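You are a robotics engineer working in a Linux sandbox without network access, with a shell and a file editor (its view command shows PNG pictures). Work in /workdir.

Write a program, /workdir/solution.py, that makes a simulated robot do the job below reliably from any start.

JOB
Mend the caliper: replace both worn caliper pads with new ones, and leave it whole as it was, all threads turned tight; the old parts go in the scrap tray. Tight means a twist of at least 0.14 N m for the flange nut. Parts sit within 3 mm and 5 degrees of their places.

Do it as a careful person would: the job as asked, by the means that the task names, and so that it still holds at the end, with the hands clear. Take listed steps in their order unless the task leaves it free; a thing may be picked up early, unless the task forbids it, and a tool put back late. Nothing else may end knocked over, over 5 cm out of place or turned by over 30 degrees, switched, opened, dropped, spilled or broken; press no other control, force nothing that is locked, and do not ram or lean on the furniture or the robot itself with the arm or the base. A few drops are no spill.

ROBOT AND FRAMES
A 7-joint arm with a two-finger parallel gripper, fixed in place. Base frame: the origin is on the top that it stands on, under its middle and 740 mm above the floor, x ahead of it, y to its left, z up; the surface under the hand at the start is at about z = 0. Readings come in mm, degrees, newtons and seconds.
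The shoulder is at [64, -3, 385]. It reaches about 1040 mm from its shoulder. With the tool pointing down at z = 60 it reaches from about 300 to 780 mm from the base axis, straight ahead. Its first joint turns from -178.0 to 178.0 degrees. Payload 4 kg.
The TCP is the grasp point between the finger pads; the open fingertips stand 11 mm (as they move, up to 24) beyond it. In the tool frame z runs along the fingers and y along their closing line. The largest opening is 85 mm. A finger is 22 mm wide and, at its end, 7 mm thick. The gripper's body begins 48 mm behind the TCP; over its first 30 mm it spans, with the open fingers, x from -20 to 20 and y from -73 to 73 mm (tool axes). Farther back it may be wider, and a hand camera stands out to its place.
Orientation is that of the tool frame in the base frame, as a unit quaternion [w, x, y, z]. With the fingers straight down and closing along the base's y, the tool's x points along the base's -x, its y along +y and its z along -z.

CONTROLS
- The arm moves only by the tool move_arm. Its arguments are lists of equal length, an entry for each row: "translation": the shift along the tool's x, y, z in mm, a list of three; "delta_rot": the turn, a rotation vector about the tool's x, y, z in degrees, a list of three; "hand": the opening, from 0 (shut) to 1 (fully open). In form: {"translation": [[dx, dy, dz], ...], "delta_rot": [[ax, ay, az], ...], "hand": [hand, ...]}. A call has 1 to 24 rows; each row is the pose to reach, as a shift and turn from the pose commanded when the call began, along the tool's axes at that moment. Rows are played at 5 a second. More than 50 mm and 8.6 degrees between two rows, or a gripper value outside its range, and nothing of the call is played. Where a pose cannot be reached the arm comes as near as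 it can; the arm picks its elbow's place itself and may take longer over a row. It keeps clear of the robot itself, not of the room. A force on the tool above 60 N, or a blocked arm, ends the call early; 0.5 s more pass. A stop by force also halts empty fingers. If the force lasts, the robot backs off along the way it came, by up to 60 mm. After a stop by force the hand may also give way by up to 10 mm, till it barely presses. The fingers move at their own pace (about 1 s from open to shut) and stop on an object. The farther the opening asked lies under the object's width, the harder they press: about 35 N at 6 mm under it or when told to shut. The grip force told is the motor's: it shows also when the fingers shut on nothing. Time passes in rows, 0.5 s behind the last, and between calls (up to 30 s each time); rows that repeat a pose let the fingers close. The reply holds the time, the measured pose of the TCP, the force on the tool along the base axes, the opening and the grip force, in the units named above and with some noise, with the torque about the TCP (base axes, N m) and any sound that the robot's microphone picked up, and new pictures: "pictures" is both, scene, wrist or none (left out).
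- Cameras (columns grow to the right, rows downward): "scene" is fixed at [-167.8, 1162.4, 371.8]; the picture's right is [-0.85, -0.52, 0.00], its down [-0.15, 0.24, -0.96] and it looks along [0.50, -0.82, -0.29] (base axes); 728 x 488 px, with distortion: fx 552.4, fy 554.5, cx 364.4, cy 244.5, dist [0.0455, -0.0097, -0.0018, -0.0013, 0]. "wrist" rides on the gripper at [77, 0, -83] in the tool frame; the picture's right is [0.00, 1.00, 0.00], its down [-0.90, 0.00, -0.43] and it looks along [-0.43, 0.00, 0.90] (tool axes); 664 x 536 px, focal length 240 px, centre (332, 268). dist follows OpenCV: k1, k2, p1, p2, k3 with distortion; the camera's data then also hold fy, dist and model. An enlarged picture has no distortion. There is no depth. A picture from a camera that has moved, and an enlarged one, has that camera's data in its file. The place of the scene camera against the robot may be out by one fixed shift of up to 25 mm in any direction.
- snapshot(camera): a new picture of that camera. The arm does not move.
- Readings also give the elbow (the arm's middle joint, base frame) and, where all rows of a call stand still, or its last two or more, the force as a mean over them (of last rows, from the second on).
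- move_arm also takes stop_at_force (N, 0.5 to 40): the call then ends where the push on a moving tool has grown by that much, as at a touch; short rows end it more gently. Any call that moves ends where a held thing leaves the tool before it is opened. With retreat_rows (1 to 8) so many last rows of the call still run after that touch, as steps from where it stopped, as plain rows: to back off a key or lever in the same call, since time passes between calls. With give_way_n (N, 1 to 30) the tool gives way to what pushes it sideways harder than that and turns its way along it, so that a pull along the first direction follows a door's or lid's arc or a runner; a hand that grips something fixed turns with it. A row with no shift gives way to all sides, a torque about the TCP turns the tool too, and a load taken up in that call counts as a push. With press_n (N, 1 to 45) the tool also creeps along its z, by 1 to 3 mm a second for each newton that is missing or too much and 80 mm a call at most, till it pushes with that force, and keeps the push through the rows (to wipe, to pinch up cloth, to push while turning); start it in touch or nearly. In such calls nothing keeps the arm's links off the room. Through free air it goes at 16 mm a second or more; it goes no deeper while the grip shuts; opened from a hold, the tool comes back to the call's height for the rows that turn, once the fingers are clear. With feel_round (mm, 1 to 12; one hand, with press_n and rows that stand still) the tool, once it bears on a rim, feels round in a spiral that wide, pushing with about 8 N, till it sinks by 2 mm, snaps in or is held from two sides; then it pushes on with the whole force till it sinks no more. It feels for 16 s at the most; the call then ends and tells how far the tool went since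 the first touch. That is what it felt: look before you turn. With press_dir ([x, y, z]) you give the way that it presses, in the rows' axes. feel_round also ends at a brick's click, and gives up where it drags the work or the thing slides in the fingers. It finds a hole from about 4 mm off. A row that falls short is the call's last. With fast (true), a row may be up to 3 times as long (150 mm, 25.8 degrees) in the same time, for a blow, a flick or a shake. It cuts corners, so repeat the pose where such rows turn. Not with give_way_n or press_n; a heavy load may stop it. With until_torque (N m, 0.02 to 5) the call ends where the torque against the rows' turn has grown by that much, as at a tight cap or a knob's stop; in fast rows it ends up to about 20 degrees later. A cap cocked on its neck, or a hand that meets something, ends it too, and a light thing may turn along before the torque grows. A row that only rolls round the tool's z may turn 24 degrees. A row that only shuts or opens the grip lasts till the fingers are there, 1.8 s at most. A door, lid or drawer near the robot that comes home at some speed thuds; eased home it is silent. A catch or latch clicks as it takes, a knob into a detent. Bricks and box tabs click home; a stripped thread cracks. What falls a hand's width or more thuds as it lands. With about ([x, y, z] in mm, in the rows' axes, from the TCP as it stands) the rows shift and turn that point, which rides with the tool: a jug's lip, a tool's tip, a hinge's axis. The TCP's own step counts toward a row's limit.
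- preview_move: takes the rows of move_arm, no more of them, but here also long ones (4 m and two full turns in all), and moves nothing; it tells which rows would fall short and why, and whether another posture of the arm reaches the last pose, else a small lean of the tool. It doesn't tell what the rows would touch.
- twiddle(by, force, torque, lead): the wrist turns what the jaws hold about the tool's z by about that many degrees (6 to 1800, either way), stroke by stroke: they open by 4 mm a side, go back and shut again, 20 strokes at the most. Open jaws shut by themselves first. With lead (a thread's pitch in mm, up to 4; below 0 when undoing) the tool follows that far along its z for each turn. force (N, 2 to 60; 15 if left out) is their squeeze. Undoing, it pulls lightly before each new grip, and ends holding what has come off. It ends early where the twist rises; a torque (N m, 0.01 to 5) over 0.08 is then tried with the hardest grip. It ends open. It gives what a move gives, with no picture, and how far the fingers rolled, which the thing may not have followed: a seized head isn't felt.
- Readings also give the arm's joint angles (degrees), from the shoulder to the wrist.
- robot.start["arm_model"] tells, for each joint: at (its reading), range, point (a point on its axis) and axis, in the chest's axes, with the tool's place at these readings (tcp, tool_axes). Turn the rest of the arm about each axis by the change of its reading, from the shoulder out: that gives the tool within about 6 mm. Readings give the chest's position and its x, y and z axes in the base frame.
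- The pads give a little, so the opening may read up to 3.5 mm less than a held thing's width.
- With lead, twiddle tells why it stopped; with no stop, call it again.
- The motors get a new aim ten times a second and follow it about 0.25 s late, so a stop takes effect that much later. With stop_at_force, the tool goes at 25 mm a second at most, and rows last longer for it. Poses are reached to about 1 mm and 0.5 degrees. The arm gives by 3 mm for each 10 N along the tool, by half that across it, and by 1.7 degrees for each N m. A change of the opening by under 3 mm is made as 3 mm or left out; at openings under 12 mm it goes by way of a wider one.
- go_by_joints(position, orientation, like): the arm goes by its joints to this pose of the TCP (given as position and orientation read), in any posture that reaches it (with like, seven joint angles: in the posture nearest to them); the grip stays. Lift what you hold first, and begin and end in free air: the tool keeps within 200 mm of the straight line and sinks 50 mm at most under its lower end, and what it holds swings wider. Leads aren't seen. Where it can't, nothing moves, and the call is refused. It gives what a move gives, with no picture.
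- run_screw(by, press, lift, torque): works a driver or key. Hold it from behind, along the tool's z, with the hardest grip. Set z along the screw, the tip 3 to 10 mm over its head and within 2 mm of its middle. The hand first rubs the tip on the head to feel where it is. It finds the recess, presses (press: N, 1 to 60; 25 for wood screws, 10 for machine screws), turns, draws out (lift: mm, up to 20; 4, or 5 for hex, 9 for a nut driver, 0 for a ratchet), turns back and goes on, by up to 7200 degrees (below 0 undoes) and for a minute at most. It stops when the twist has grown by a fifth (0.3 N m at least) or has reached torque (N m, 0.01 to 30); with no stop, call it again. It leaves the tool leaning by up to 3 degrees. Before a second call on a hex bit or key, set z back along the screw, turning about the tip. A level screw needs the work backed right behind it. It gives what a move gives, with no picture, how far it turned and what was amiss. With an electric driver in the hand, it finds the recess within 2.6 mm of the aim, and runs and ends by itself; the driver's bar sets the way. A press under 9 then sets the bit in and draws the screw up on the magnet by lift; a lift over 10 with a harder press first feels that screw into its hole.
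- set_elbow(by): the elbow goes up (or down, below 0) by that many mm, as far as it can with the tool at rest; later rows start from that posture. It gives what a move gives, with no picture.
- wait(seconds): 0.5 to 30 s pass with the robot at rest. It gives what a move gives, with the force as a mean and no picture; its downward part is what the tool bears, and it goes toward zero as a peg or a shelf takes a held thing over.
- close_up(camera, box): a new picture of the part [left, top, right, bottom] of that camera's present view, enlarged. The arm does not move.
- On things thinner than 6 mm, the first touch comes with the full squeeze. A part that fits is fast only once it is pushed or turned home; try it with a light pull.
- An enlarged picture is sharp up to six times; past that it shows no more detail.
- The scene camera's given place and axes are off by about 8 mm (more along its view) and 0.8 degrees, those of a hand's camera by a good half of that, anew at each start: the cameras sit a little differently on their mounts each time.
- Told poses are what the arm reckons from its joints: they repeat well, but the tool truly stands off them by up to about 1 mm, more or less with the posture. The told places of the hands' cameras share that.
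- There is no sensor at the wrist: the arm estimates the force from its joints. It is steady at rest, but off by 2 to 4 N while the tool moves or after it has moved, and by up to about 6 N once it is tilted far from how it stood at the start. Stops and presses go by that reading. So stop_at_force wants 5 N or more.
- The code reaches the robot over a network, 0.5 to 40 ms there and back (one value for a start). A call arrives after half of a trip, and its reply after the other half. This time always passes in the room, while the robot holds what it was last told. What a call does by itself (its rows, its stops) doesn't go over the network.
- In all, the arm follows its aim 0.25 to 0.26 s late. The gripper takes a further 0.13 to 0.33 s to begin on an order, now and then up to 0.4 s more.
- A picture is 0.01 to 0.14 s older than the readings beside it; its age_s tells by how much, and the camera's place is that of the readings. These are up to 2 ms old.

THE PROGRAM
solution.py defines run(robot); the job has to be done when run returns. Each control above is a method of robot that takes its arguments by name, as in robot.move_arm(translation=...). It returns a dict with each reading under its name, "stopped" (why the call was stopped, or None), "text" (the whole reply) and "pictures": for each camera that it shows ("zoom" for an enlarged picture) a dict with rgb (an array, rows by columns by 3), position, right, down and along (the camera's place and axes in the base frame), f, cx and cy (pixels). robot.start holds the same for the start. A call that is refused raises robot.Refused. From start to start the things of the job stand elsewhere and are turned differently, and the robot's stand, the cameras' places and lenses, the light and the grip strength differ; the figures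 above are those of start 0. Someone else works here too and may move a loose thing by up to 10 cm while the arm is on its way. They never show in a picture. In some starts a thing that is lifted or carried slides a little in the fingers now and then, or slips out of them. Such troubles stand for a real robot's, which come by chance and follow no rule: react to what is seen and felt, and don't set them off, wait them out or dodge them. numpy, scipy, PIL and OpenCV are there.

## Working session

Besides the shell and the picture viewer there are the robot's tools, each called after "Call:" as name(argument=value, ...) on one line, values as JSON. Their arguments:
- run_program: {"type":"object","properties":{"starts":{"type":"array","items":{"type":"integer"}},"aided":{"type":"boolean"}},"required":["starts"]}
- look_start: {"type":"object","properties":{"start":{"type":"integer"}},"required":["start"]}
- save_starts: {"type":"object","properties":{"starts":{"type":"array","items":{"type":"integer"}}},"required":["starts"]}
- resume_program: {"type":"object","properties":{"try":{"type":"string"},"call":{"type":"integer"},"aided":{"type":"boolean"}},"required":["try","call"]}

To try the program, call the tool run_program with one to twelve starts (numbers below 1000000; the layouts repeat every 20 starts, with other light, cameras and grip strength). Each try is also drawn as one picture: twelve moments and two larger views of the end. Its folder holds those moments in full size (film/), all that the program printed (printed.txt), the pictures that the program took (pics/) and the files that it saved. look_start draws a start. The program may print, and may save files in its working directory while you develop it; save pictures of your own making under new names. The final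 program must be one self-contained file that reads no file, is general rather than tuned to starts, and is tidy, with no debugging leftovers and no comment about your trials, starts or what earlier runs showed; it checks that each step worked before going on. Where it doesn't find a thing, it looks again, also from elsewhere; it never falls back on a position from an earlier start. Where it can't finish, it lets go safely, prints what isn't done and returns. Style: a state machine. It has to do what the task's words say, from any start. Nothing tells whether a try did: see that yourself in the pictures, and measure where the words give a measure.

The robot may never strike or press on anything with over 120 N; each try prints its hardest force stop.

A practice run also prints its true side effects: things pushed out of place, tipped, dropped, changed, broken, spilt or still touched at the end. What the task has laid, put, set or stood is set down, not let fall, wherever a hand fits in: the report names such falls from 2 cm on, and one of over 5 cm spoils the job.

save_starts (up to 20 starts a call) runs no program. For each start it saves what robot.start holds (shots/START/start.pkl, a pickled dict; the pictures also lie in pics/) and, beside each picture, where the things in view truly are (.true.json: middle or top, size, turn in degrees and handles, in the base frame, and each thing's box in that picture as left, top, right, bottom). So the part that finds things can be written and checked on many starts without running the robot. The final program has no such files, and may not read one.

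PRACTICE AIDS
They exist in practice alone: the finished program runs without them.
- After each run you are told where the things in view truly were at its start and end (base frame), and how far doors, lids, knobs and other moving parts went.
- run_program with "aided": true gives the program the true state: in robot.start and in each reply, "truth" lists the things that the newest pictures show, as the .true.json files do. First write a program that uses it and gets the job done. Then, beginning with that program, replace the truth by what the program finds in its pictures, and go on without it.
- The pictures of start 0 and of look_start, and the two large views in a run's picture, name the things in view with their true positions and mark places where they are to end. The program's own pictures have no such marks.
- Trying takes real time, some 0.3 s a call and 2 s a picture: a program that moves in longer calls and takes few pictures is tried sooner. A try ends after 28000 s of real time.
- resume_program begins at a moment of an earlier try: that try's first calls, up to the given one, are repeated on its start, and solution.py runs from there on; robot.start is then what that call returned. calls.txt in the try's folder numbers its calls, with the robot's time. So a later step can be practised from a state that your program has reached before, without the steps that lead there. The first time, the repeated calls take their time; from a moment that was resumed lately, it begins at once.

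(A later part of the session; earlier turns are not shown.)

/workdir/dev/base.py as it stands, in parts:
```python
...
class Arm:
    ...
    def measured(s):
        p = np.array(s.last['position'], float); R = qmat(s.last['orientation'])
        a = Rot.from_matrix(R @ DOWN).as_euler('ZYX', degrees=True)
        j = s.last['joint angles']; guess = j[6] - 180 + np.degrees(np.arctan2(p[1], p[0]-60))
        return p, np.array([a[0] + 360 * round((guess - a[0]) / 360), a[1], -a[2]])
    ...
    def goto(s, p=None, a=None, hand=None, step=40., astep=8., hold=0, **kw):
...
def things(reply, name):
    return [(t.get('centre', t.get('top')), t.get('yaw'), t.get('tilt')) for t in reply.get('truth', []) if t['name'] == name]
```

View /tmp/m.png

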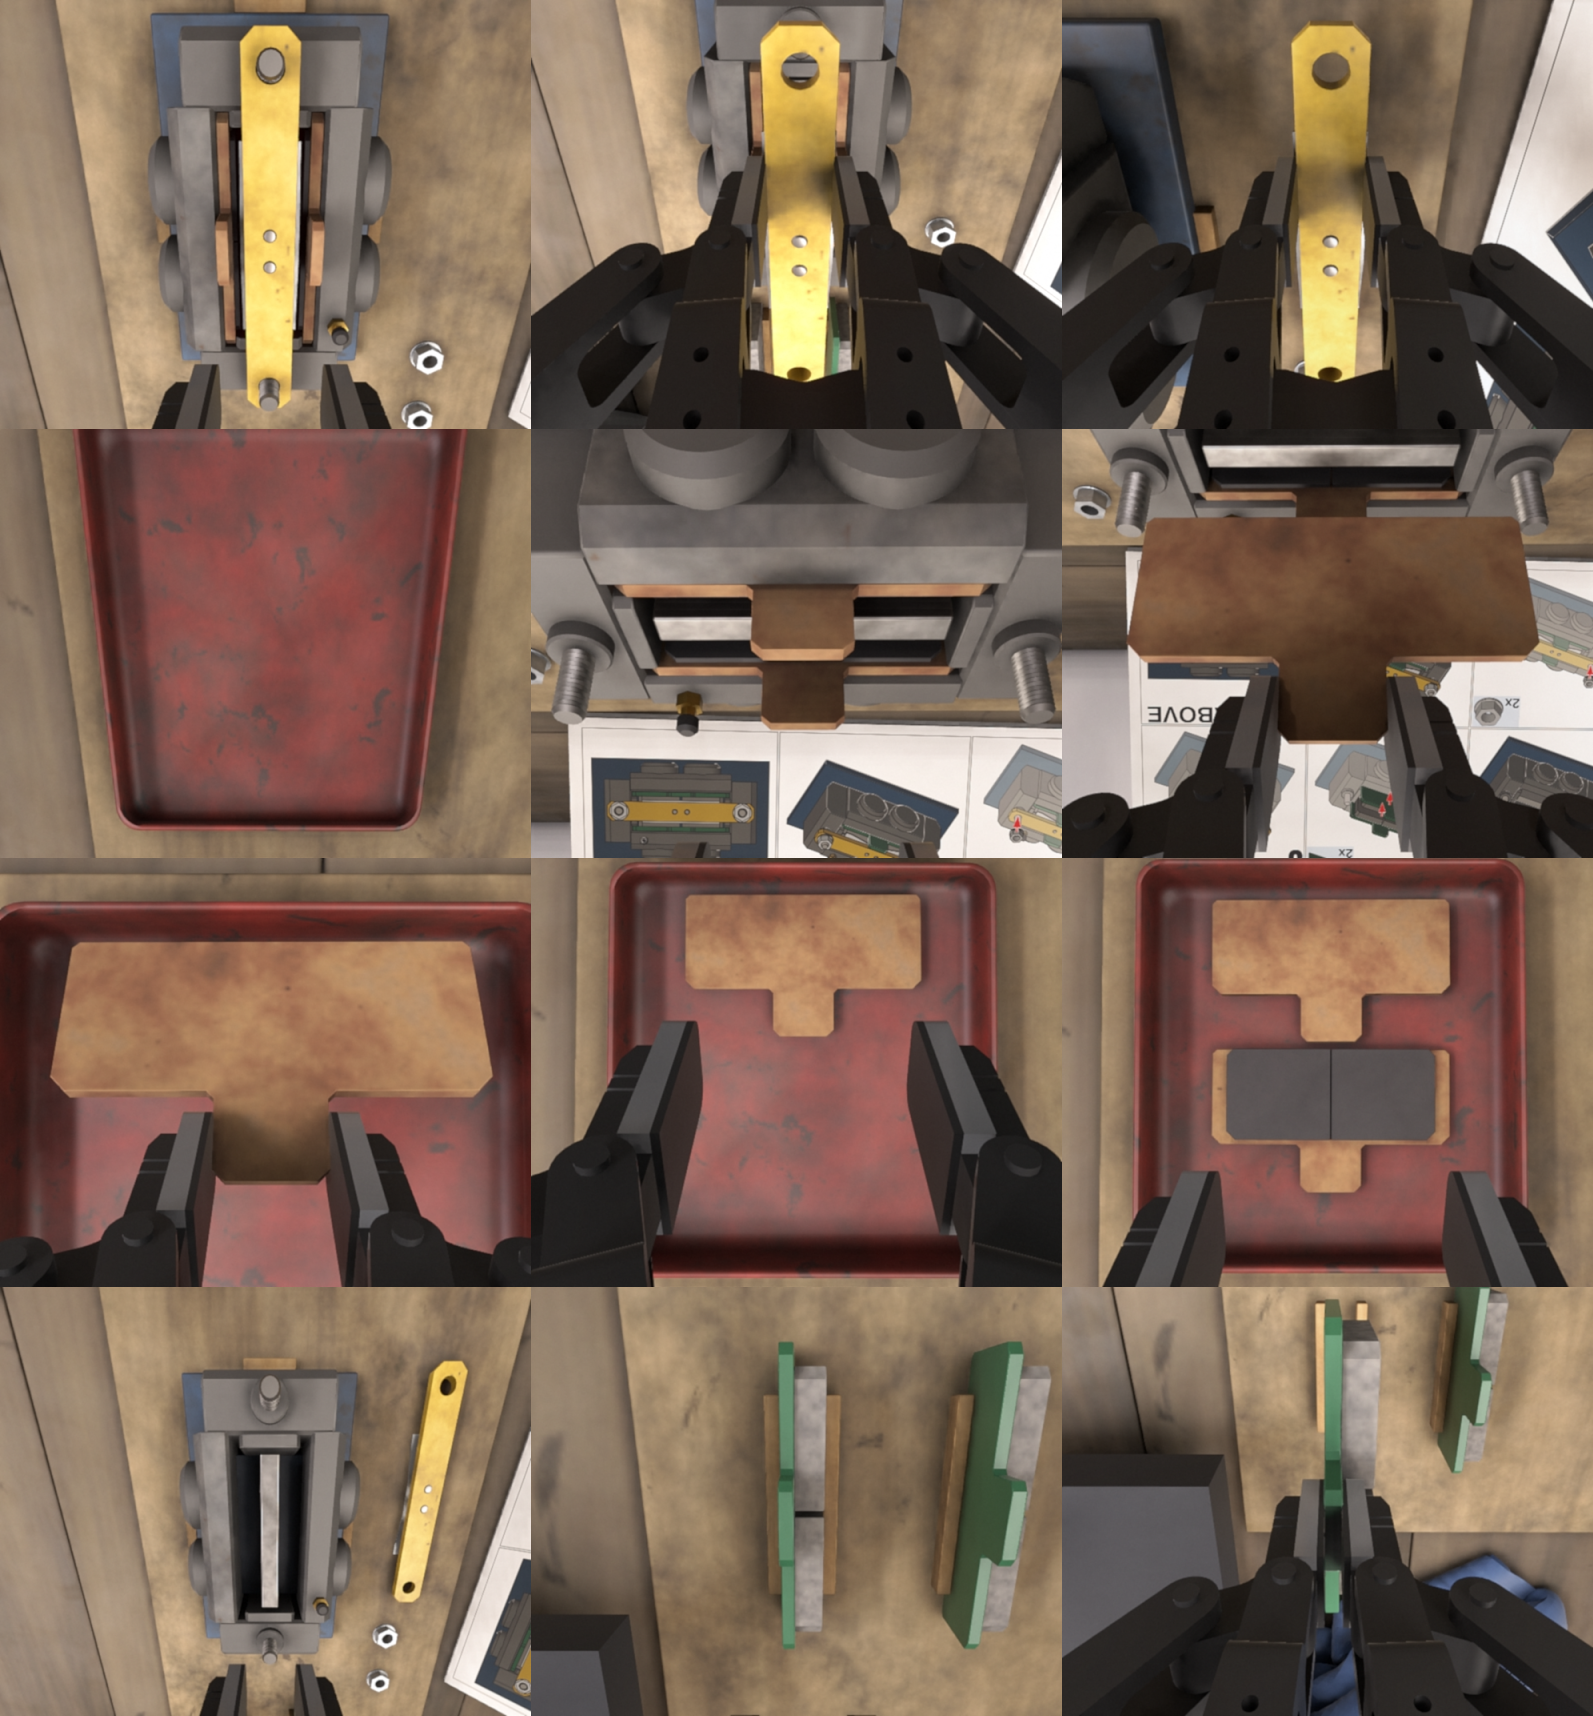

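View /tmp/m2.png

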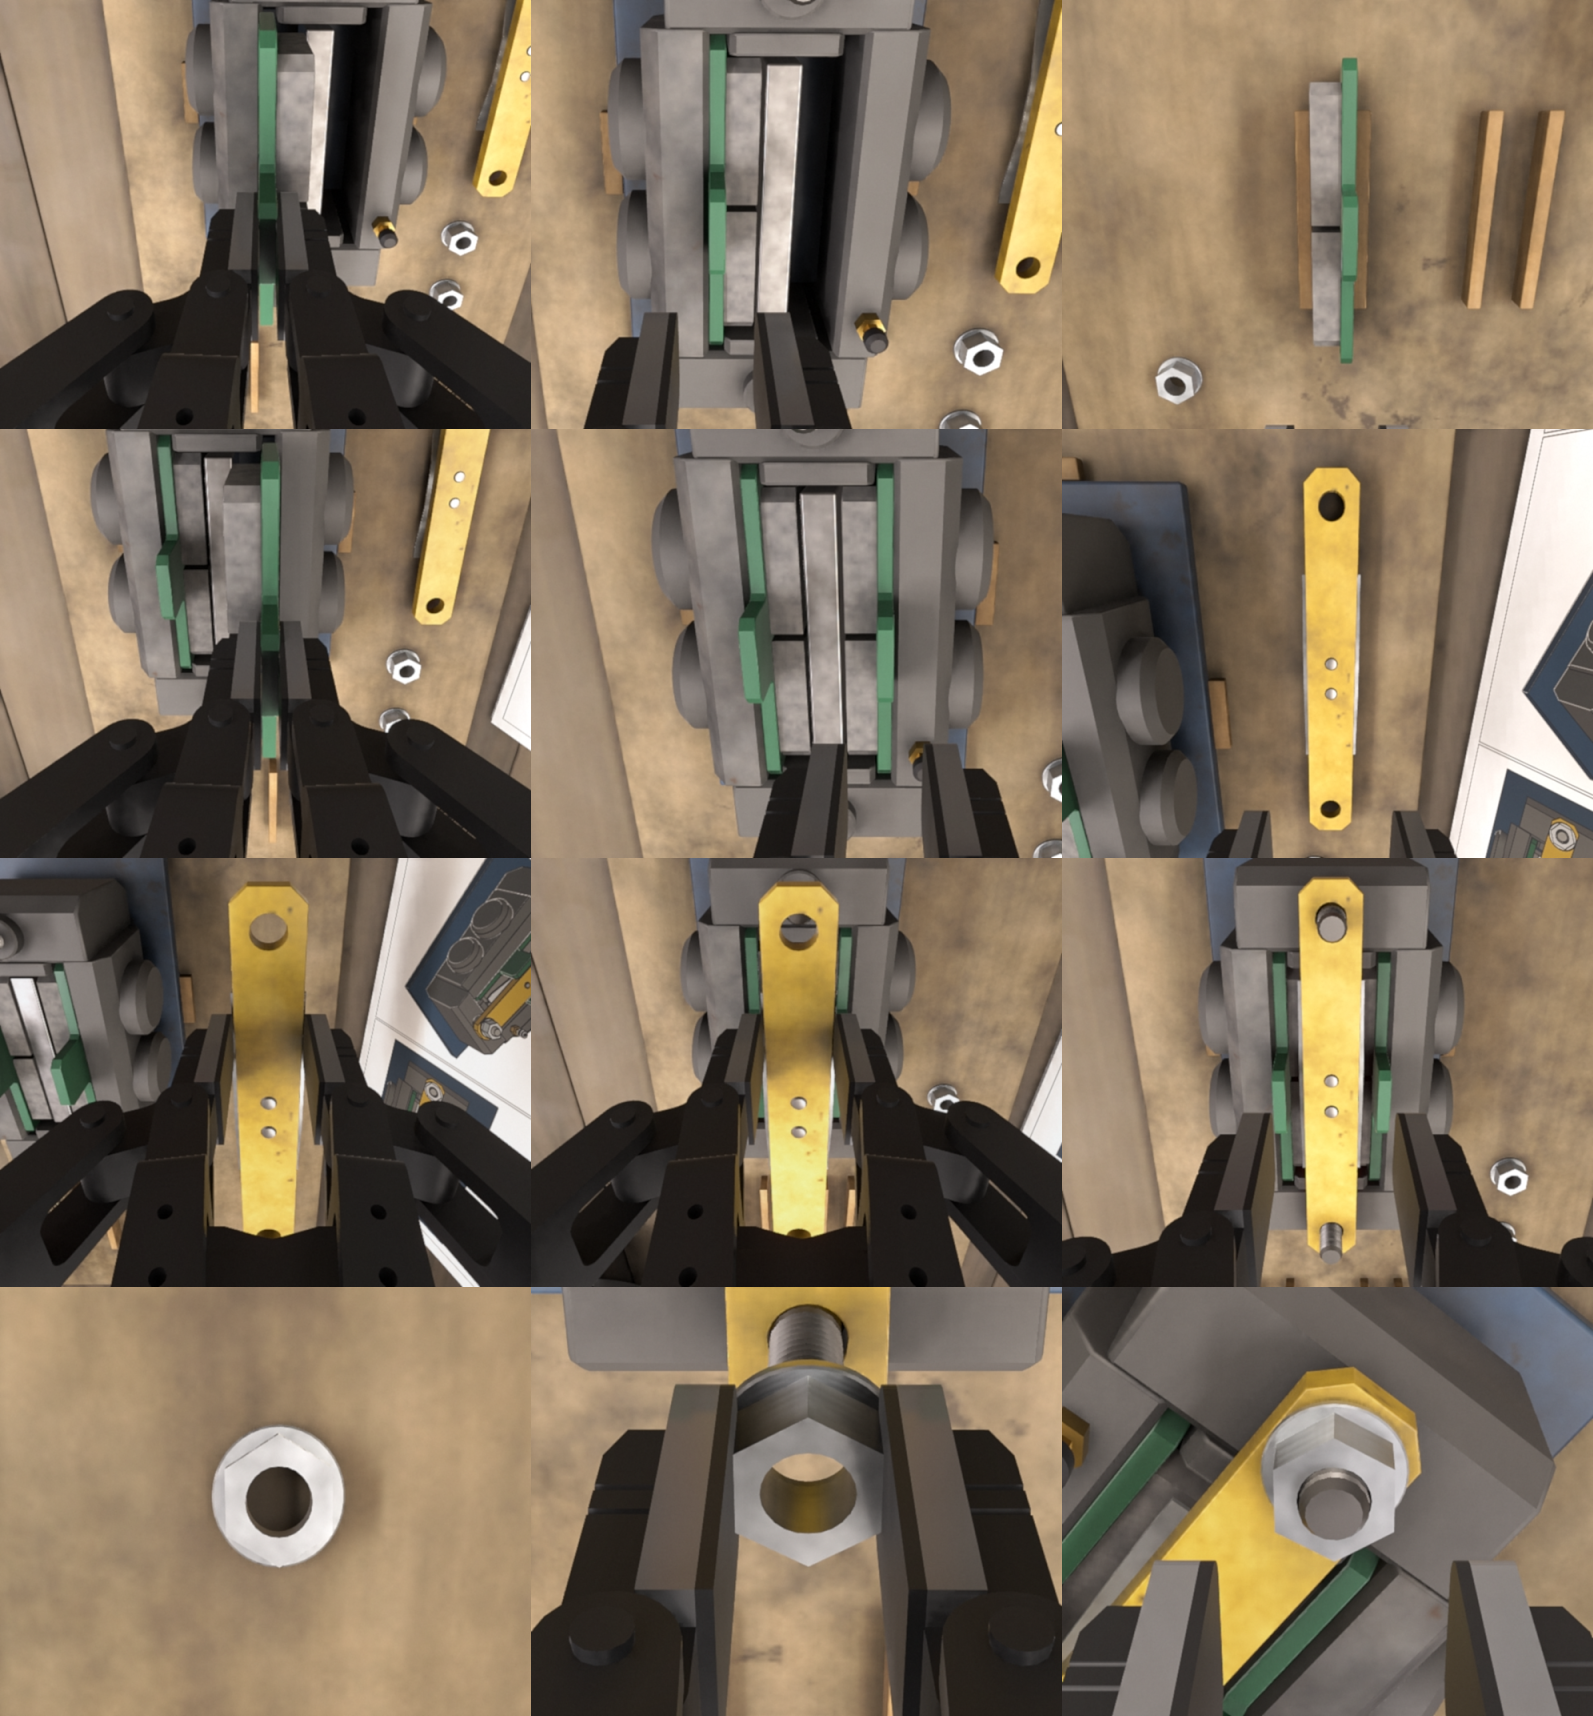

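```bash
cd /workdir; ls runs/009_start8; grep -n "tw\|on stud" runs/009_start8/printed.txt | cut -c1-260 | tail -14
cat > dev/e8.py <<'EOF'

def run(robot):
    try: job(robot)
    except Exception:
        import traceback; print(traceback.format_exc()[-600:])
def job(robot):
    a = Arm(robot)
    C = np.array(things(robot.start,'scrap')[0][0]) - [0,250,16]
    V = lambda *v: C + np.array(v, float)
    out=[]
    def nut():
        t=things(robot.snapshot(camera='wrist'),'flange nut')
        return min(t,key=lambda x:np.linalg.norm(np.array(x[0])-a.p)) if t else None
    def note(tag):
        l=a.last; out.append((tag,a.a[0],a.measured()[1][0],l['ft_torque'][2],l['finger_gap'],l['gripper_force'],l['wrist_force'],l['position'][2], 'sound' in l['text'] and l['text']))
    a.goto(V(0,-70,300),[-120],hand=28); a.goto(V(0,-70,165)); a.goto(V(0,-70,126),step=10,hold=1); note('open')
    a.goto(hand=0); note('shut')
    for i in range(15): a.goto(a=[a.a[0]+1.5],hold=1); note('ccw')
    for i in range(4): a.goto(a=[a.a[0]+10],hold=1); note('ccw')
    out.append(('nut',nut()))
    for i in range(4): a.goto(a=[a.a[0]-10],hold=1); note('cw')
    for i in range(40):
        a.goto(a=[a.a[0]-1.5],hold=1); note('cw')
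        if i%8==7: out.append(('nut',nut()))
    a.goto(hand=28); note('open'); out.append(('nut',nut()))
    a.goto(V(0,-70,200))
    open('out.txt','w').write('\n'.join(' '.join(str(round(x,2)) if isinstance(x,float) else str(x) for x in o) for o in out))
EOF
cat dev/base.py dev/e8.py > solution.py
```

```text
calls.txt
film
film.png
log.pkl
pics
printed.txt
solution.py
38:on stud t 599.5 p [275.7, 460.1, 134.6] a [-90.3, -0.2, -0.0] F [-0.1, 1.4, 2.9] Tz -0.01 gap 16.8 gf 20.7 stopped in row 13: the force on the tool changed by as much as was asked; the commanded po
39:tw t 663.8 p [275.7, 460.4, 132.4] a [-320.0, -0.3, -0.0] F [1.0, 1.5, 1.7] Tz 0.08 gap 26.4 gf 0.0  fingers rolled: 950.0 strokes: 6
40:tw t 735.6 p [276.0, 460.8, 129.4] a [-320.4, -0.5, 0.3] F [-1.3, 0.4, 0.4] Tz 0.08 gap 26.4 gf 0.0  fingers rolled: 900.0 strokes: 6
41:tw t 800.2 p [275.1, 460.4, 127.8] a [-320.0, -0.6, 0.7] F [1.9, 0.5, 1.1] Tz 0.04 gap 26.4 gf 0.1  fingers rolled: 720.0 strokes: 5
42:tw t 861.5 p [275.4, 460.7, 127.8] a [-320.0, -0.6, 0.8] F [0.3, 0.5, 0.2] Tz -0.06 gap 29.6 gf 0.1  fingers rolled: 600.0 strokes: 6
43:tw t 921.9 p [275.0, 460.6, 127.1] a [-319.2, -0.9, 1.1] F [-0.5, -0.3, 0.1] Tz 0.02 gap 29.6 gf 0.0  fingers rolled: 600.0 strokes: 6
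44:tw t 982.8 p [275.3, 461.3, 126.9] a [-319.2, -0.9, 1.3] F [1.5, -0.9, -0.4] Tz 0.03 gap 29.6 gf 0.0  fingers rolled: 600.0 strokes: 5
48:on stud t 1003.7 p [275.8, 600.1, 135.2] a [-90.0, 0.0, -0.0] F [-1.0, -0.4, -0.2] Tz 0.02 gap 16.8 gf 21.2 stopped in row 14: the force on the tool changed by as much as was asked; the commanded po
49:tw t 1066.8 p [275.6, 600.2, 132.5] a [-290.0, -0.5, -0.1] F [0.0, 0.4, -0.7] Tz -0.1 gap 26.4 gf 0.0  fingers rolled: 920.0 strokes: 6
50:tw t 1126.2 p [275.6, 600.6, 130.4] a [-289.8, -0.9, 0.8] F [0.8, 1.0, 1.5] Tz 0.05 gap 26.4 gf 0.1  fingers rolled: 720.0 strokes: 5
51:tw t 1194.8 p [274.6, 601.2, 128.8] a [-288.8, -0.8, 0.9] F [0.7, -0.2, 0.4] Tz 0.03 gap 26.7 gf 0.2  fingers rolled: 720.0 strokes: 6
52:tw t 1263.5 p [275.6, 603.7, 128.9] a [-287.2, -0.2, 1.4] F [-0.7, 1.5, -0.2] Tz 0.06 gap 27.5 gf 0.0  fingers rolled: 720.0 strokes: 5
53:tw t 1327.0 p [275.8, 601.1, 128.7] a [-174.7, 1.1, 0.1] F [0.2, 2.4, 0.3] Tz -0.07 gap 26.7 gf 0.2  fingers rolled: 429.0 strokes: 7
54:tw t 1390.3 p [275.6, 599.5, 128.4] a [-110.8, 0.7, -0.8] F [0.0, 2.6, -1.3] Tz 0.05 gap 27.5 gf 0.1  fingers rolled: 477.0 strokes: 8
```

Call:
run_program(starts=[3,8], aided=true)

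```text
start 3: the program ran to its end; ended at 70 s after 76 calls; force stops 0; side effects: none; picture: runs/010_start3/film.png
truly, at the start (base frame, mm): pad retainer middle [225.0, 480.0, 92.0], turned -90.0 degrees; new caliper pad middle [186.0, 250.0, 45.0], turned -90.0 degrees; new caliper pad middle [261.0, 250.0, 45.0], turned -90.0 degrees; flange nut middle [225.0, 550.0, 104.0], turned -90.0 degrees; flange nut middle [225.0, 410.0, 104.0], turned -90.0 degrees; worn caliper pad middle [206.0, 480.0, 73.0], turned -90.0 degrees; worn caliper pad middle [244.0, 480.0, 73.0], turned 90.0 degrees; scrap top [225.0, 730.0, 16.0], turned -90.0 degrees; caliper leaflet middle [520.0, 525.0, 133.0], turned -93.0 degrees; blue shorts middle [245.0, -24.0, 33.0], its own corners (two of the hem, then the upper outer ends) [[237.0, -76.0, 1.0], [354.0, -71.0, 1.0], [368.0, 37.0, 3.0], [219.0, 64.0, 3.0]], the middle of its top edge [324.0, -8.0, 1.0], 18% lying open
truly, at the end (base frame, mm): pad retainer middle [225.0, 480.0, 92.0], turned -90.0 degrees; new caliper pad middle [185.0, 250.0, 45.0], turned -90.0 degrees; new caliper pad middle [260.0, 250.0, 45.0], turned -90.0 degrees; flange nut middle [225.0, 550.0, 104.0], turned -90.0 degrees; flange nut middle [225.0, 410.0, 104.0], turned -112.0 degrees; worn caliper pad middle [206.0, 480.0, 73.0], turned -90.0 degrees; worn caliper pad middle [244.0, 480.0, 73.0], turned 90.0 degrees; scrap top [225.0, 730.0, 16.0], turned -90.0 degrees; brake caliper middle [225.0, 480.0, 63.0], turned -90.0 degrees; caliper board middle [255.0, 480.0, 13.0], turned -90.0 degrees; caliper leaflet middle [520.0, 525.0, 133.0], turned -93.0 degrees; scrap tray middle [225.0, 730.0, 27.0], turned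 -90.0 degrees

start 8: the program ran to its end; ended at 72 s after 76 calls; force stops 0; side effects: none; picture: runs/010_start8/film.png
truly, at the start (base frame, mm): pad retainer middle [275.0, 530.0, 92.0], turned -90.0 degrees; new caliper pad middle [235.0, 300.0, 45.0], turned -90.0 degrees; new caliper pad middle [310.0, 300.0, 45.0], turned -90.0 degrees; flange nut middle [275.0, 600.0, 104.0], turned -90.0 degrees; flange nut middle [275.0, 460.0, 104.0], turned -90.0 degrees; worn caliper pad middle [256.0, 530.0, 73.0], turned -90.0 degrees; worn caliper pad middle [294.0, 530.0, 73.0], turned 90.0 degrees; scrap top [275.0, 780.0, 16.0], turned -90.0 degrees
truly, at the end (base frame, mm): pad retainer middle [275.0, 530.0, 92.0], turned -90.0 degrees; new caliper pad middle [235.0, 300.0, 45.0], turned -90.0 degrees; new caliper pad middle [310.0, 300.0, 45.0], turned -90.0 degrees; flange nut middle [275.0, 600.0, 104.0], turned -90.0 degrees; flange nut middle [275.0, 460.0, 104.0], turned -107.0 degrees; worn caliper pad middle [256.0, 530.0, 73.0], turned -90.0 degrees; worn caliper pad middle [294.0, 530.0, 73.0], turned 90.0 degrees; scrap top [275.0, 780.0, 16.0], turned -90.0 degrees; brake caliper middle [275.0, 530.0, 63.0], turned -90.0 degrees; caliper board middle [305.0, 530.0, 13.0], turned -90.0 degrees; caliper leaflet middle [579.0, 530.0, 133.0], turned -90.0 degrees; scrap tray middle [275.0, 780.0, 27.0], turned -90.0 degrees
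```

```bash
cd /workdir/runs; paste <(cut -d' ' -f1-6 010_start3/out.txt | cut -c1-70) <(cut -d' ' -f3-6 010_start8/out.txt| cut -c1-50) | column -t | cut -c1-130; grep nut 010_start3/out.txt 010_start8/out.txt | cut -c1-90; tail -8 010_start8/out.txt
```

```text
010_start3/out.txt:nut ([225.0, 410.0, 105.0], -27.0, 0)
010_start3/out.txt:nut ([225.0, 410.0, 105.0], -79.0, 0)
010_start3/out.txt:nut ([225.0, 410.0, 104.0], -91.0, 0)
010_start3/out.txt:nut ([225.0, 410.0, 104.0], -103.0, 0)
010_start3/out.txt:nut ([225.0, 410.0, 104.0], -110.0, 0)
010_start3/out.txt:nut ([225.0, 410.0, 104.0], -112.0, 0)
010_start3/out.txt:nut ([225.0, 410.0, 104.0], -112.0, 0)
010_start8/out.txt:nut ([275.0, 460.0, 105.0], -28.0, 0)
010_start8/out.txt:nut ([275.0, 460.0, 105.0], -79.0, 0)
010_start8/out.txt:nut ([275.0, 460.0, 104.0], -91.0, 0)
010_start8/out.txt:nut ([275.0, 460.0, 104.0], -103.0, 0)
010_start8/out.txt:nut ([275.0, 460.0, 104.0], -106.0, 0)
010_start8/out.txt:nut ([275.0, 460.0, 104.0], -107.0, 0)
010_start8/out.txt:nut ([275.0, 460.0, 104.0], -107.0, 0)
cw -151.47 -151.18 0.05 18.8 20.8 [-0.7, 1.3, 0.6] 125.9 False
cw -152.97 -152.46 0.06 18.8 20.5 [-0.8, 1.6, 0.7] 125.9 False
cw -154.47 -154.35 0.09 19.1 21.2 [-0.9, 0.0, -0.7] 125.9 False
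cw -155.97 -155.63 0.07 19.1 21.1 [0.8, -0.1, 0.3] 125.9 False
cw -157.47 -157.4 0.14 19.1 20.7 [2.2, 0.9, 0.2] 125.9 False
nut ([275.0, 460.0, 104.0], -107.0, 0)
open -157.47 -157.4 0.01 28.4 0.0 [1.6, 1.6, -0.4] 125.8 False
nut ([275.0, 460.0, 104.0], -107.0, 0)bash: column: command not found
```

```bash
cd /workdir/runs; paste <(cut -d' ' -f1-6 010_start3/out.txt | cut -c1-70) <(cut -d' ' -f3-6 010_start8/out.txt| cut -c1-50) | cut -c1-130
```

```text
open -120.05 -120.0 0.08 27.6 0.0	-119.9 -0.03 28.1 0.1
shut -120.05 -120.0 0.15 16.8 30.9	-120.0 -0.06 16.8 21.1
ccw -118.55 -118.56 0.1 16.8 30.9	-118.66 -0.18 16.8 20.5
ccw -117.05 -117.07 0.05 16.8 30.9	-117.07 -0.07 16.8 20.7
ccw -115.55 -115.48 0.02 16.8 30.6	-115.73 -0.12 16.8 21.0
ccw -114.05 -113.99 -0.05 16.8 31.0	-113.92 -0.08 16.8 20.8
ccw -112.55 -112.59 0.15 16.8 31.1	-112.59 -0.05 16.8 21.3
ccw -111.05 -111.03 0.06 16.8 30.5	-111.19 -0.04 16.8 21.0
ccw -109.55 -109.54 -0.05 16.8 30.7	-109.79 0.0 16.8 20.3
ccw -108.05 -107.98 0.12 16.8 30.9	-108.14 -0.06 16.8 20.9
ccw -106.55 -106.67 -0.01 16.8 30.7	-106.58 -0.05 16.8 20.6
ccw -105.05 -104.95 0.04 16.8 30.5	-105.27 -0.02 16.8 21.2
ccw -103.55 -103.49 -0.03 16.8 31.3	-103.4 -0.14 16.8 21.4
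ccw -102.05 -102.09 0.05 16.8 30.5	-102.09 -0.07 16.8 20.5
ccw -100.55 -100.39 -0.02 16.8 30.6	-100.55 -0.1 16.8 21.1
ccw -99.05 -99.33 -0.13 16.8 30.5	-98.92 -0.01 16.8 20.8
ccw -97.55 -97.87 -0.06 16.8 31.2	-97.38 0.07 16.8 20.5
ccw -87.55 -87.49 0.05 16.8 30.6	-87.41 -0.02 16.8 21.4
ccw -77.55 -77.66 0.28 16.8 31.2	-77.66 0.0 16.8 20.8
ccw -67.55 -67.41 0.09 16.8 31.2	-67.41 0.06 16.8 20.8
ccw -57.55 -57.49 -0.06 16.8 30.1	-57.74 0.04 16.8 20.8
nut ([225.0, 410.0, 105.0], -27.0, 0)	460.0, 105.0], -28.0, 0)
cw -67.55 -67.57 0.18 16.8 30.4	-67.41 0.07 16.8 20.8
cw -77.55 -77.25 -0.15 16.8 30.1	-77.41 -0.08 16.8 20.7
cw -87.55 -87.41 0.06 16.8 30.7	-87.73 0.05 16.8 21.1
cw -97.55 -97.38 0.09 16.8 30.2	-97.54 -0.08 16.8 20.2
cw -99.05 -98.92 0.1 16.8 30.3	-98.76 0.01 16.8 20.5
cw -100.55 -100.39 0.21 16.8 30.9	-100.55 -0.09 16.8 20.4
cw -102.05 -102.09 0.1 16.8 30.3	-102.09 -0.01 16.8 20.8
cw -103.55 -103.56 0.0 16.8 30.3	-103.32 0.03 16.8 20.3
cw -105.05 -104.95 0.02 16.8 31.0	-105.11 0.03 16.8 20.8
cw -106.55 -106.26 0.22 16.8 30.5	-106.42 0.02 16.8 21.2
cw -108.05 -108.14 -0.17 16.8 31.1	-108.07 -0.04 16.8 21.4
cw -109.55 -109.38 0.0 16.8 30.5	-109.38 -0.06 16.8 20.6
nut ([225.0, 410.0, 105.0], -79.0, 0)	460.0, 105.0], -79.0, 0)
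cw -111.05 -110.94 0.07 16.8 30.8	-110.94 -0.09 16.8 20.8
cw -112.55 -112.43 0.02 16.8 30.7	-112.59 -0.06 16.8 20.8
cw -114.05 -113.92 -0.13 16.8 30.9	-113.92 -0.1 16.8 20.3
cw -115.55 -115.16 0.17 16.8 30.7	-115.58 0.0 16.8 20.7
cw -117.05 -116.97 0.2 16.8 31.0	-116.97 0.02 16.8 21.0
cw -118.55 -118.41 0.0 16.8 30.3	-118.25 0.09 16.8 21.0
cw -120.05 -119.9 0.17 16.8 30.5	-119.9 0.06 16.8 20.9
cw -121.55 -121.33 0.02 16.8 30.4	-121.33 0.12 16.8 20.4
nut ([225.0, 410.0, 104.0], -91.0, 0)	460.0, 104.0], -91.0, 0)
cw -123.05 -122.61 0.08 16.8 30.1	-122.77 0.04 16.8 20.6
cw -124.55 -124.21 0.05 16.8 30.6	-124.31 0.07 16.8 20.8
cw -126.05 -125.84 0.34 16.8 30.3	-125.59 0.15 16.8 20.8
cw -127.55 -127.18 0.26 16.8 31.4	-127.02 0.1 16.8 20.9
cw -129.05 -128.56 0.12 16.8 30.6	-128.56 0.18 16.8 20.9
cw -130.55 -130.31 0.17 16.8 30.7	-129.95 0.13 16.8 21.3
cw -132.05 -131.59 0.05 16.8 31.4	-131.59 0.13 17.1 20.4
cw -133.55 -132.97 0.12 16.8 30.7	-133.23 0.24 17.1 20.2
nut ([225.0, 410.0, 104.0], -103.0, 0)	460.0, 104.0], -103.0, 0)
cw -135.05 -134.46 0.22 16.8 30.6	-134.35 0.21 17.1 20.6
cw -136.55 -135.95 0.42 17.3 31.1	-136.1 0.19 17.1 21.3
cw -138.05 -137.55 0.26 17.3 30.8	-137.69 0.2 17.1 20.2
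cw -139.55 -138.78 0.4 17.3 30.8	-138.89 0.2 17.7 21.2
cw -141.05 -140.38 0.38 17.3 31.1	-140.38 0.13 17.7 20.8
cw -142.55 -141.97 0.27 17.3 30.8	-142.19 0.11 18.0 21.3
cw -144.05 -143.38 0.35 17.5 30.5	-143.38 0.07 18.0 20.8
cw -145.55 -144.98 0.61 17.5 30.3	-145.2 0.26 18.3 20.7
nut ([225.0, 410.0, 104.0], -110.0, 0)	460.0, 104.0], -106.0, 0)
cw -147.05 -146.54 0.24 18.0 31.2	-146.54 0.2 18.3 20.4
cw -148.55 -147.84 0.31 18.0 30.8	-148.09 0.05 18.8 20.9
cw -150.05 -149.62 0.5 18.5 30.8	-149.51 0.2 18.8 20.7
cw -151.55 -151.04 0.46 18.5 30.8	-151.18 0.05 18.8 20.8
cw -153.05 -152.46 0.31 18.5 30.6	-152.46 0.06 18.8 20.5
cw -154.55 -153.76 0.28 18.7 31.1	-154.35 0.09 19.1 21.2
cw -156.05 -155.63 0.21 18.7 30.8	-155.63 0.07 19.1 21.1
cw -157.55 -157.04 0.24 18.7 31.0	-157.4 0.14 19.1 20.7
nut ([225.0, 410.0, 104.0], -112.0, 0)	460.0, 104.0], -107.0, 0)
open -157.55 -157.63 -0.22 28.1 0.0	-157.4 0.01 28.4 0.0
nut ([225.0, 410.0, 104.0], -112.0, 0)	460.0, 104.0], -107.0, 0)
```

```bash
cd /workdir; cat dev/e6.py | cut -c1-220; cut -c1-200 runs/007_start0/printed.txt | tail -40; cat runs/009_start3/calls.txt | sed -n 20,30p | cut -c1-250
```

```text
def run(robot):
    a = Arm(robot); t0=time.time()
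    C = np.array([275.,480,0])
    V = lambda *v: C + np.array(v, float)
    def cu(box, cam='wrist', name=None):
        z = robot.close_up(camera=cam, box=box)
        if name: print('   ', name, things(z, name))
        return z
    def fine(p, **kw):
        a.goto(p, **kw); a.p = a.p + 0.6*(a.last['position']-a.p); return a.goto(p)
    fine(V(121,50,100), a=[-90], hand=34); cu([200,150,464,363])
    a.goto(V(121,50,41.5), step=10, hold=1); a.goto(hand=0); a.show('grip ret')
    a.goto(V(121,50,160)); fine(V(0,29,160)); cu([200,100,464,400], name='pad retainer')
    a.goto(V(0,29,146), hold=1); a.show('over'); cu([200,100,464,400], name='pad retainer')
    a.goto(V(0,29,108), step=3, stop_at_force=7); a.show('seat'); cu([200,100,464,400], name='pad retainer')
    a.goto(hand=30); a.goto(V(0,29,170));  cu([200,100,464,400], name='pad retainer')
    for k,(sy,n) in enumerate(((-70,(110,-149)),(70,(110,-100)))):
        fine(V(*n,170), a=[-90], hand=30); fine(V(*n,70)); cu([262,230,402,343])
        a.goto(V(*n,38.5), step=8, hold=1); a.goto(hand=0); a.show('grip nut')
        a.goto(V(*n,170)); fine(V(0,sy,170)); cu([272,270,392,367], name='flange nut')
        fine(V(0,sy,146)); a.show('over'); cu([272,270,392,367], name='flange nut')
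        a.goto(V(0,sy,128), step=1.5, stop_at_force=6); a.show('on stud'); cu([272,270,392,367], name='flange nut')
        if k==0:
            for i in range(6):
                a.last = robot.twiddle(by=720, lead=1.5, force=30, torque=0.3); a.sync(); a.show('tw'); a.hand=a.last['finger_gap']; print(a.last['stopped'])
                cu([272,270,392,367], name='flange nut')
                if a.last['stopped']: break
        else:
            a.goto(a=[-270], astep=20, press_n=5); a.show('pressturn'); cu([272,270,392,367], name='flange nut')
            for i in range(10):
                a.goto(hand=25); a.goto(a=[30], astep=23.9); a.goto(hand=10); a.show('grip')
                a.goto(V(0,sy,a.p[2]-1.25), [-270], astep=23.9, until_torque=0.25); a.show('turn'); cu([272,270,392,367], name='flange nut')
                if a.last['stopped']: break
            a.last=robot.wait(seconds=0.5); a.show('w')
            for i in range(4):
                a.goto(hand=0, a=a.a-[3,0,0], hold=1); a.show('more')
            cu([272,270,392,367], name='flange nut')
            a.goto(hand=28); a.show('open')
        a.goto(V(0,sy,170)); cu([200,150,464,363], name='flange nut')
    print('real', time.time()-t0)
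    pad retainer [([275.0, 481.0, 92.0], -90.0, 0)]
grip nut t 400.3 p [385.4, 330.7, 38.5] e [ 0.4 -0.3  0. ] a [-90.   0.   0.] [ 0.2  0.  -0.2] F [3.3, -0.8, 0.5] T [-0.02, 0.37, 0.08] gap 16.7 gf 34.7 q7 39.7 
    flange nut [([385.0, 380.0, 18.0], -120.0, 0), ([275.0, 410.0, 149.0], -120.0, 0)]
over t 405.2 p [274.9, 410.3, 146.3] e [-0.1  0.3  0.3] a [-90.   0.   0.] [ 0.2  0.  -0.2] F [1.5, -0.4, -2.5] T [-0.17, 0.14, 0.04] gap 16.7 gf 34.8 q7 24.7 
    flange nut [([385.0, 380.0, 18.0], -120.0, 0), ([275.0, 410.0, 125.0], -120.0, 0)]
on stud t 407.6 p [275.0, 409.8, 134.4] e [0. 0. 0.] a [-89.8   0.    0.2] [-0. -0.  0.] F [1.6, 0.2, -0.4] T [-0.19, 0.08, 0.02] gap 16.7 gf 34.7 q7 24.6 stopped in row 9: the force on the tool chang
    flange nut [([385.0, 380.0, 18.0], -120.0, 0), ([275.0, 410.0, 113.0], -120.0, 0)]
tw t 457.3 p [275.0, 410.1, 131.3] e [0. 0. 0.] a [-2.702e+02 -2.000e-01 -0.000e+00] [ 0. -0. -0.] F [3.2, 1.1, -0.7] T [-0.31, 0.19, 0.01] gap 25.8 gf 0.1 q7 -121.0  fingers rolled: 720.0 strokes: 5
None
    flange nut [([385.0, 380.0, 18.0], -120.0, 0), ([275.0, 410.0, 110.0], -120.0, 0)]
tw t 516.4 p [274.8, 409.4, 128.8] e [0. 0. 0.] a [-2.698e+02 -2.000e-01  4.000e-01] [-0.  0.  0.] F [2.7, 0.3, -2.6] T [-0.16, 0.31, -0.03] gap 25.8 gf 0.0 q7 -122.3  fingers rolled: 720.0 strokes: 5
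None
    flange nut [([385.0, 380.0, 18.0], -120.0, 0), ([275.0, 410.0, 107.0], -120.0, 0)]
tw t 575.8 p [274.5, 409.8, 127.5] e [0. 0. 0.] a [-269.6   -0.6    0.8] [ 0. -0. -0.] F [2.3, -0.8, 0.1] T [0.01, 0.29, 0.07] gap 25.8 gf 0.1 q7 -122.1  fingers rolled: 720.0 strokes: 5
None
    flange nut [([385.0, 380.0, 18.0], -120.0, 0), ([275.0, 410.0, 104.0], -119.0, 0)]
tw t 588.5 p [274.8, 410.2, 127.3] e [0. 0. 0.] a [-290.4   -0.8    0.6] [-0.  0.  0.] F [3.7, 0.6, -0.2] T [-0.24, 0.48, 0.15] gap 25.8 gf 0.1 q7 -138.6 the twist at the wrist rose to the torque aske
the twist at the wrist rose to the torque asked for
    flange nut [([385.0, 380.0, 18.0], -120.0, 0), ([275.0, 410.0, 104.0], -141.0, 0)]
    flange nut [([385.0, 380.0, 18.0], -120.0, 0), ([275.0, 410.0, 104.0], -141.0, 0)]
grip nut t 601.5 p [384.8, 379.8, 38.7] e [-0.2 -0.2  0.2] a [-90.   0.   0.] [-0.1 -0.1 -0.2] F [1.5, -0.4, -2.4] T [-0.05, 0.08, 0.25] gap 16.7 gf 35.0 q7 24.0 
    flange nut [([275.0, 550.0, 149.0], -120.0, 0), ([275.0, 410.0, 104.0], -141.0, 0)]
over t 607.0 p [274.5, 550.2, 145.3] e [-0.5  0.2 -0.7] a [-90.   0.   0.] [-0.1 -0.2 -0.2] F [1.1, 0.6, -0.1] T [-0.19, 0.06, 0.05] gap 16.7 gf 34.9 q7 11.8 
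    flange nut [([275.0, 550.0, 124.0], -120.0, 0), ([275.0, 410.0, 104.0], -141.0, 0)]
on stud t 609.9 p [274.9, 549.9, 134.8] e [0. 0. 0.] a [-89.8  -0.1  -0.1] [ 0.  0. -0.] F [2.0, 1.4, -1.2] T [-0.3, 0.28, 0.06] gap 16.7 gf 34.5 q7 11.6 stopped in row 12: the force on the tool chang
    flange nut [([275.0, 550.0, 113.0], -120.0, 0), ([275.0, 410.0, 104.0], -141.0, 0)]
pressturn t 615.2 p [274.9, 549.5, 133.9] e [0. 0. 0.] a [-2.696e+02 -2.000e-01  0.000e+00] [-0. -0.  0.] F [-1.3, -2.5, 6.3] T [-0.02, -0.24, 0.21] gap 16.7 gf 34.9 q7 -138.4 
    flange nut [([275.0, 550.0, 113.0], 61.0, 0), ([275.0, 410.0, 104.0], -141.0, 0)]
grip t 623.0 p [275.2, 550.0, 133.4] e [ 0.3  0.5 -0.5] a [30.  0.  0.] [ 0.1 -0.2  0.5] F [2.5, -2.5, 6.7] T [-0.11, 0.3, -0.07] gap 17.3 gf 21.5 q7 109.0 
turn t 626.1 p [275.3, 549.5, 133.0] e [0. 0. 0.] a [-66.9  -0.1   0.2] [ 0. -0.  0.] F [1.9, -0.5, -1.0] T [-0.13, 0.04, 0.06] gap 16.7 gf 34.5 q7 37.0 stopped in row 5: the torque grew by the amount
    flange nut [([275.0, 550.0, 112.0], -37.0, 0), ([275.0, 410.0, 104.0], -141.0, 0)]
w t 627.1 p [275.3, 549.5, 133.0] e [0. 0. 0.] a [-66.9  -0.1   0.2] [-0.  -0.  -0.1] F [2.0, -0.3, -1.4] T [-0.12, 0.05, 0.09] gap 16.7 gf 35.1 q7 37.1 
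more t 628.1 p [275.3, 549.5, 133.0] e [0. 0. 0.] a [-69.9  -0.1   0.2] [-0.  -0.  -0.4] F [1.3, 0.0, -2.2] T [-0.08, -0.08, 0.06] gap 16.7 gf 34.8 q7 34.9 
more t 629.0 p [275.3, 549.5, 133.0] e [0. 0. 0.] a [-72.9  -0.1   0.2] [-0.  -0.  -0.3] F [2.4, -0.6, -1.3] T [0.07, 0.22, 0.07] gap 16.7 gf 35.1 q7 32.2 
more t 630.0 p [275.3, 549.5, 133.0] e [0. 0. 0.] a [-75.9  -0.1   0.2] [-0.  -0.  -0.2] F [2.0, 1.1, -1.3] T [-0.17, 0.21, 0.03] gap 16.7 gf 34.4 q7 29.6 
more t 630.9 p [275.3, 549.4, 132.9] e [ 0.  -0.1 -0.1] a [-78.9  -0.1   0.2] [-0.  -0.  -0.1] F [1.5, 0.1, 0.0] T [-0.08, 0.17, 0.09] gap 16.7 gf 34.8 q7 27.1 
    flange nut [([275.0, 550.0, 112.0], -49.0, 0), ([275.0, 410.0, 104.0], -141.0, 0)]
open t 632.1 p [275.3, 549.4, 132.9] e [ 0.  -0.1 -0.1] a [-78.9  -0.1   0.2] [-0.  -0.  -0.1] F [1.4, 0.1, 0.1] T [-0.07, 0.13, 0.1] gap 27.9 gf 0.1 q7 27.1 
    flange nut [([275.0, 550.0, 112.0], -49.0, 0), ([275.0, 410.0, 104.0], -141.0, 0)]
real 276.02251744270325
20 149.6 s twiddle
21 216.3 s twiddle
22 217.2 s move_arm
23 217.2 s close_up
24 222.6 s move_arm
25 223.7 s move_arm
26 223.8 s close_up
27 225.9 s move_arm
28 227.1 s move_arm
29 228.6 s move_arm
30 233.0 s move_arm
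```

```bash
cd /workdir; for i in 1 2 3 4 5 6 7 8; do grep -m1 "touch" runs/009_start$i/printed.txt | grep -o "gf [0-9.]*"; done
cat > dev/e8.py <<'EOF'

def run(robot):
    try: job(robot)
    except Exception:
        import traceback; print(traceback.format_exc()[-600:])
def job(robot):
    a = Arm(robot)
    C = np.array(things(robot.start,'scrap')[0][0]) - [0,250,16]
    V = lambda *v: C + np.array(v, float)
    out=[]
    def nut():
        t=things(robot.snapshot(camera='wrist'),'flange nut')
        return min(t,key=lambda x:np.linalg.norm(np.array(x[0])-a.p)) if t else None
    def note(tag):
        l=a.last; out.append((tag,a.a[0],a.measured()[1][0],l['ft_torque'][2],l['finger_gap'],l['gripper_force'], 'sound' in l['text'] and l['text'][-200:]))
    def waits(tag,s,n=6):
        out.append((tag,s,[robot.wait(seconds=s)['ft_torque'][2] for i in range(n)]))
    a.goto(V(0,-70,300),[-120],hand=28); a.goto(V(0,-70,165)); a.goto(V(0,-70,126),step=10,hold=1); note('open')
    waits('open',0.5,10); waits('open',3); out.append((robot.wait(seconds=1)['text'],))
    a.goto(hand=0); note('shut'); waits('shut',3,3)
    for i in range(9):
        a.goto(a=[a.a[0]-5],hold=1); note('cw'); waits('',3,3); out.append(('nut',nut()))
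    a.goto(a=[a.a[0]-120],astep=24); note('cam'); out.append(('nut',nut()))
    a.goto(hand=28); note('open'); waits('open',3,3); out.append(('nut',nut()))
    a.goto(V(0,-70,200))
    open('out.txt','w').write('\n'.join(' '.join(str(round(x,2)) if isinstance(x,float) else str(x) for x in o) for o in out))
EOF
cat dev/base.py dev/e8.py > solution.py
```

```text
gf 31.6
gf 39.4
gf 31.1
gf 29.5
gf 37.0
gf 32.6
gf 31.1
gf 20.8
```

Call:
run_program(starts=[2,8], aided=true)

```text
start 2: the program ran to its end; ended at 169 s after 77 calls; force stops 0; side effects: none; picture: runs/011_start2/film.png
truly, at the start (base frame, mm): pad retainer middle [275.0, 430.0, 92.0], turned -90.0 degrees; new caliper pad middle [236.0, 200.0, 45.0], turned -90.0 degrees; new caliper pad middle [311.0, 200.0, 45.0], turned -90.0 degrees; flange nut middle [275.0, 500.0, 104.0], turned -90.0 degrees; flange nut middle [275.0, 360.0, 104.0], turned -90.0 degrees; worn caliper pad middle [256.0, 430.0, 73.0], turned -90.0 degrees; worn caliper pad middle [294.0, 430.0, 73.0], turned 90.0 degrees; scrap top [275.0, 680.0, 16.0], turned -90.0 degrees; brake caliper middle [275.0, 430.0, 63.0], turned -90.0 degrees; caliper board middle [305.0, 430.0, 13.0], turned -90.0 degrees; caliper leaflet middle [580.0, 430.0, 133.0], turned -90.0 degrees
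truly, at the end (base frame, mm): pad retainer middle [275.0, 430.0, 92.0], turned -90.0 degrees; new caliper pad middle [235.0, 200.0, 45.0], turned -90.0 degrees; new caliper pad middle [310.0, 200.0, 45.0], turned -90.0 degrees; flange nut middle [275.0, 500.0, 104.0], turned -90.0 degrees; flange nut middle [274.0, 360.0, 104.0], turned -119.0 degrees; worn caliper pad middle [256.0, 430.0, 73.0], turned -90.0 degrees; worn caliper pad middle [294.0, 430.0, 73.0], turned 90.0 degrees; scrap top [275.0, 680.0, 16.0], turned -90.0 degrees; brake caliper middle [275.0, 430.0, 63.0], turned -90.0 degrees; caliper board middle [305.0, 430.0, 13.0], turned -90.0 degrees; caliper leaflet middle [580.0, 430.0, 133.0], turned -90.0 degrees; scrap tray middle [275.0, 680.0, 27.0], turned -90.0 degrees

start 8: the program ran to its end; ended at 172 s after 77 calls; force stops 0; side effects: none; picture: runs/011_start8/film.png
truly, at the start (base frame, mm): pad retainer middle [275.0, 530.0, 92.0], turned -90.0 degrees; new caliper pad middle [235.0, 300.0, 45.0], turned -90.0 degrees; new caliper pad middle [310.0, 300.0, 45.0], turned -90.0 degrees; flange nut middle [275.0, 600.0, 104.0], turned -90.0 degrees; flange nut middle [275.0, 460.0, 104.0], turned -90.0 degrees; worn caliper pad middle [256.0, 530.0, 73.0], turned -90.0 degrees; worn caliper pad middle [294.0, 530.0, 73.0], turned 90.0 degrees; scrap top [275.0, 780.0, 16.0], turned -90.0 degrees
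truly, at the end (base frame, mm): pad retainer middle [275.0, 530.0, 92.0], turned -90.0 degrees; new caliper pad middle [235.0, 300.0, 45.0], turned -90.0 degrees; new caliper pad middle [310.0, 300.0, 45.0], turned -90.0 degrees; flange nut middle [275.0, 600.0, 104.0], turned -90.0 degrees; flange nut middle [275.0, 460.0, 104.0], turned -108.0 degrees; worn caliper pad middle [256.0, 530.0, 73.0], turned -90.0 degrees; worn caliper pad middle [294.0, 530.0, 73.0], turned 90.0 degrees; scrap top [275.0, 780.0, 16.0], turned -90.0 degrees; brake caliper middle [275.0, 530.0, 63.0], turned -90.0 degrees; caliper board middle [305.0, 530.0, 13.0], turned -90.0 degrees; caliper leaflet middle [579.0, 530.0, 133.0], turned -90.0 degrees; scrap tray middle [275.0, 780.0, 27.0], turned -90.0 degrees
```

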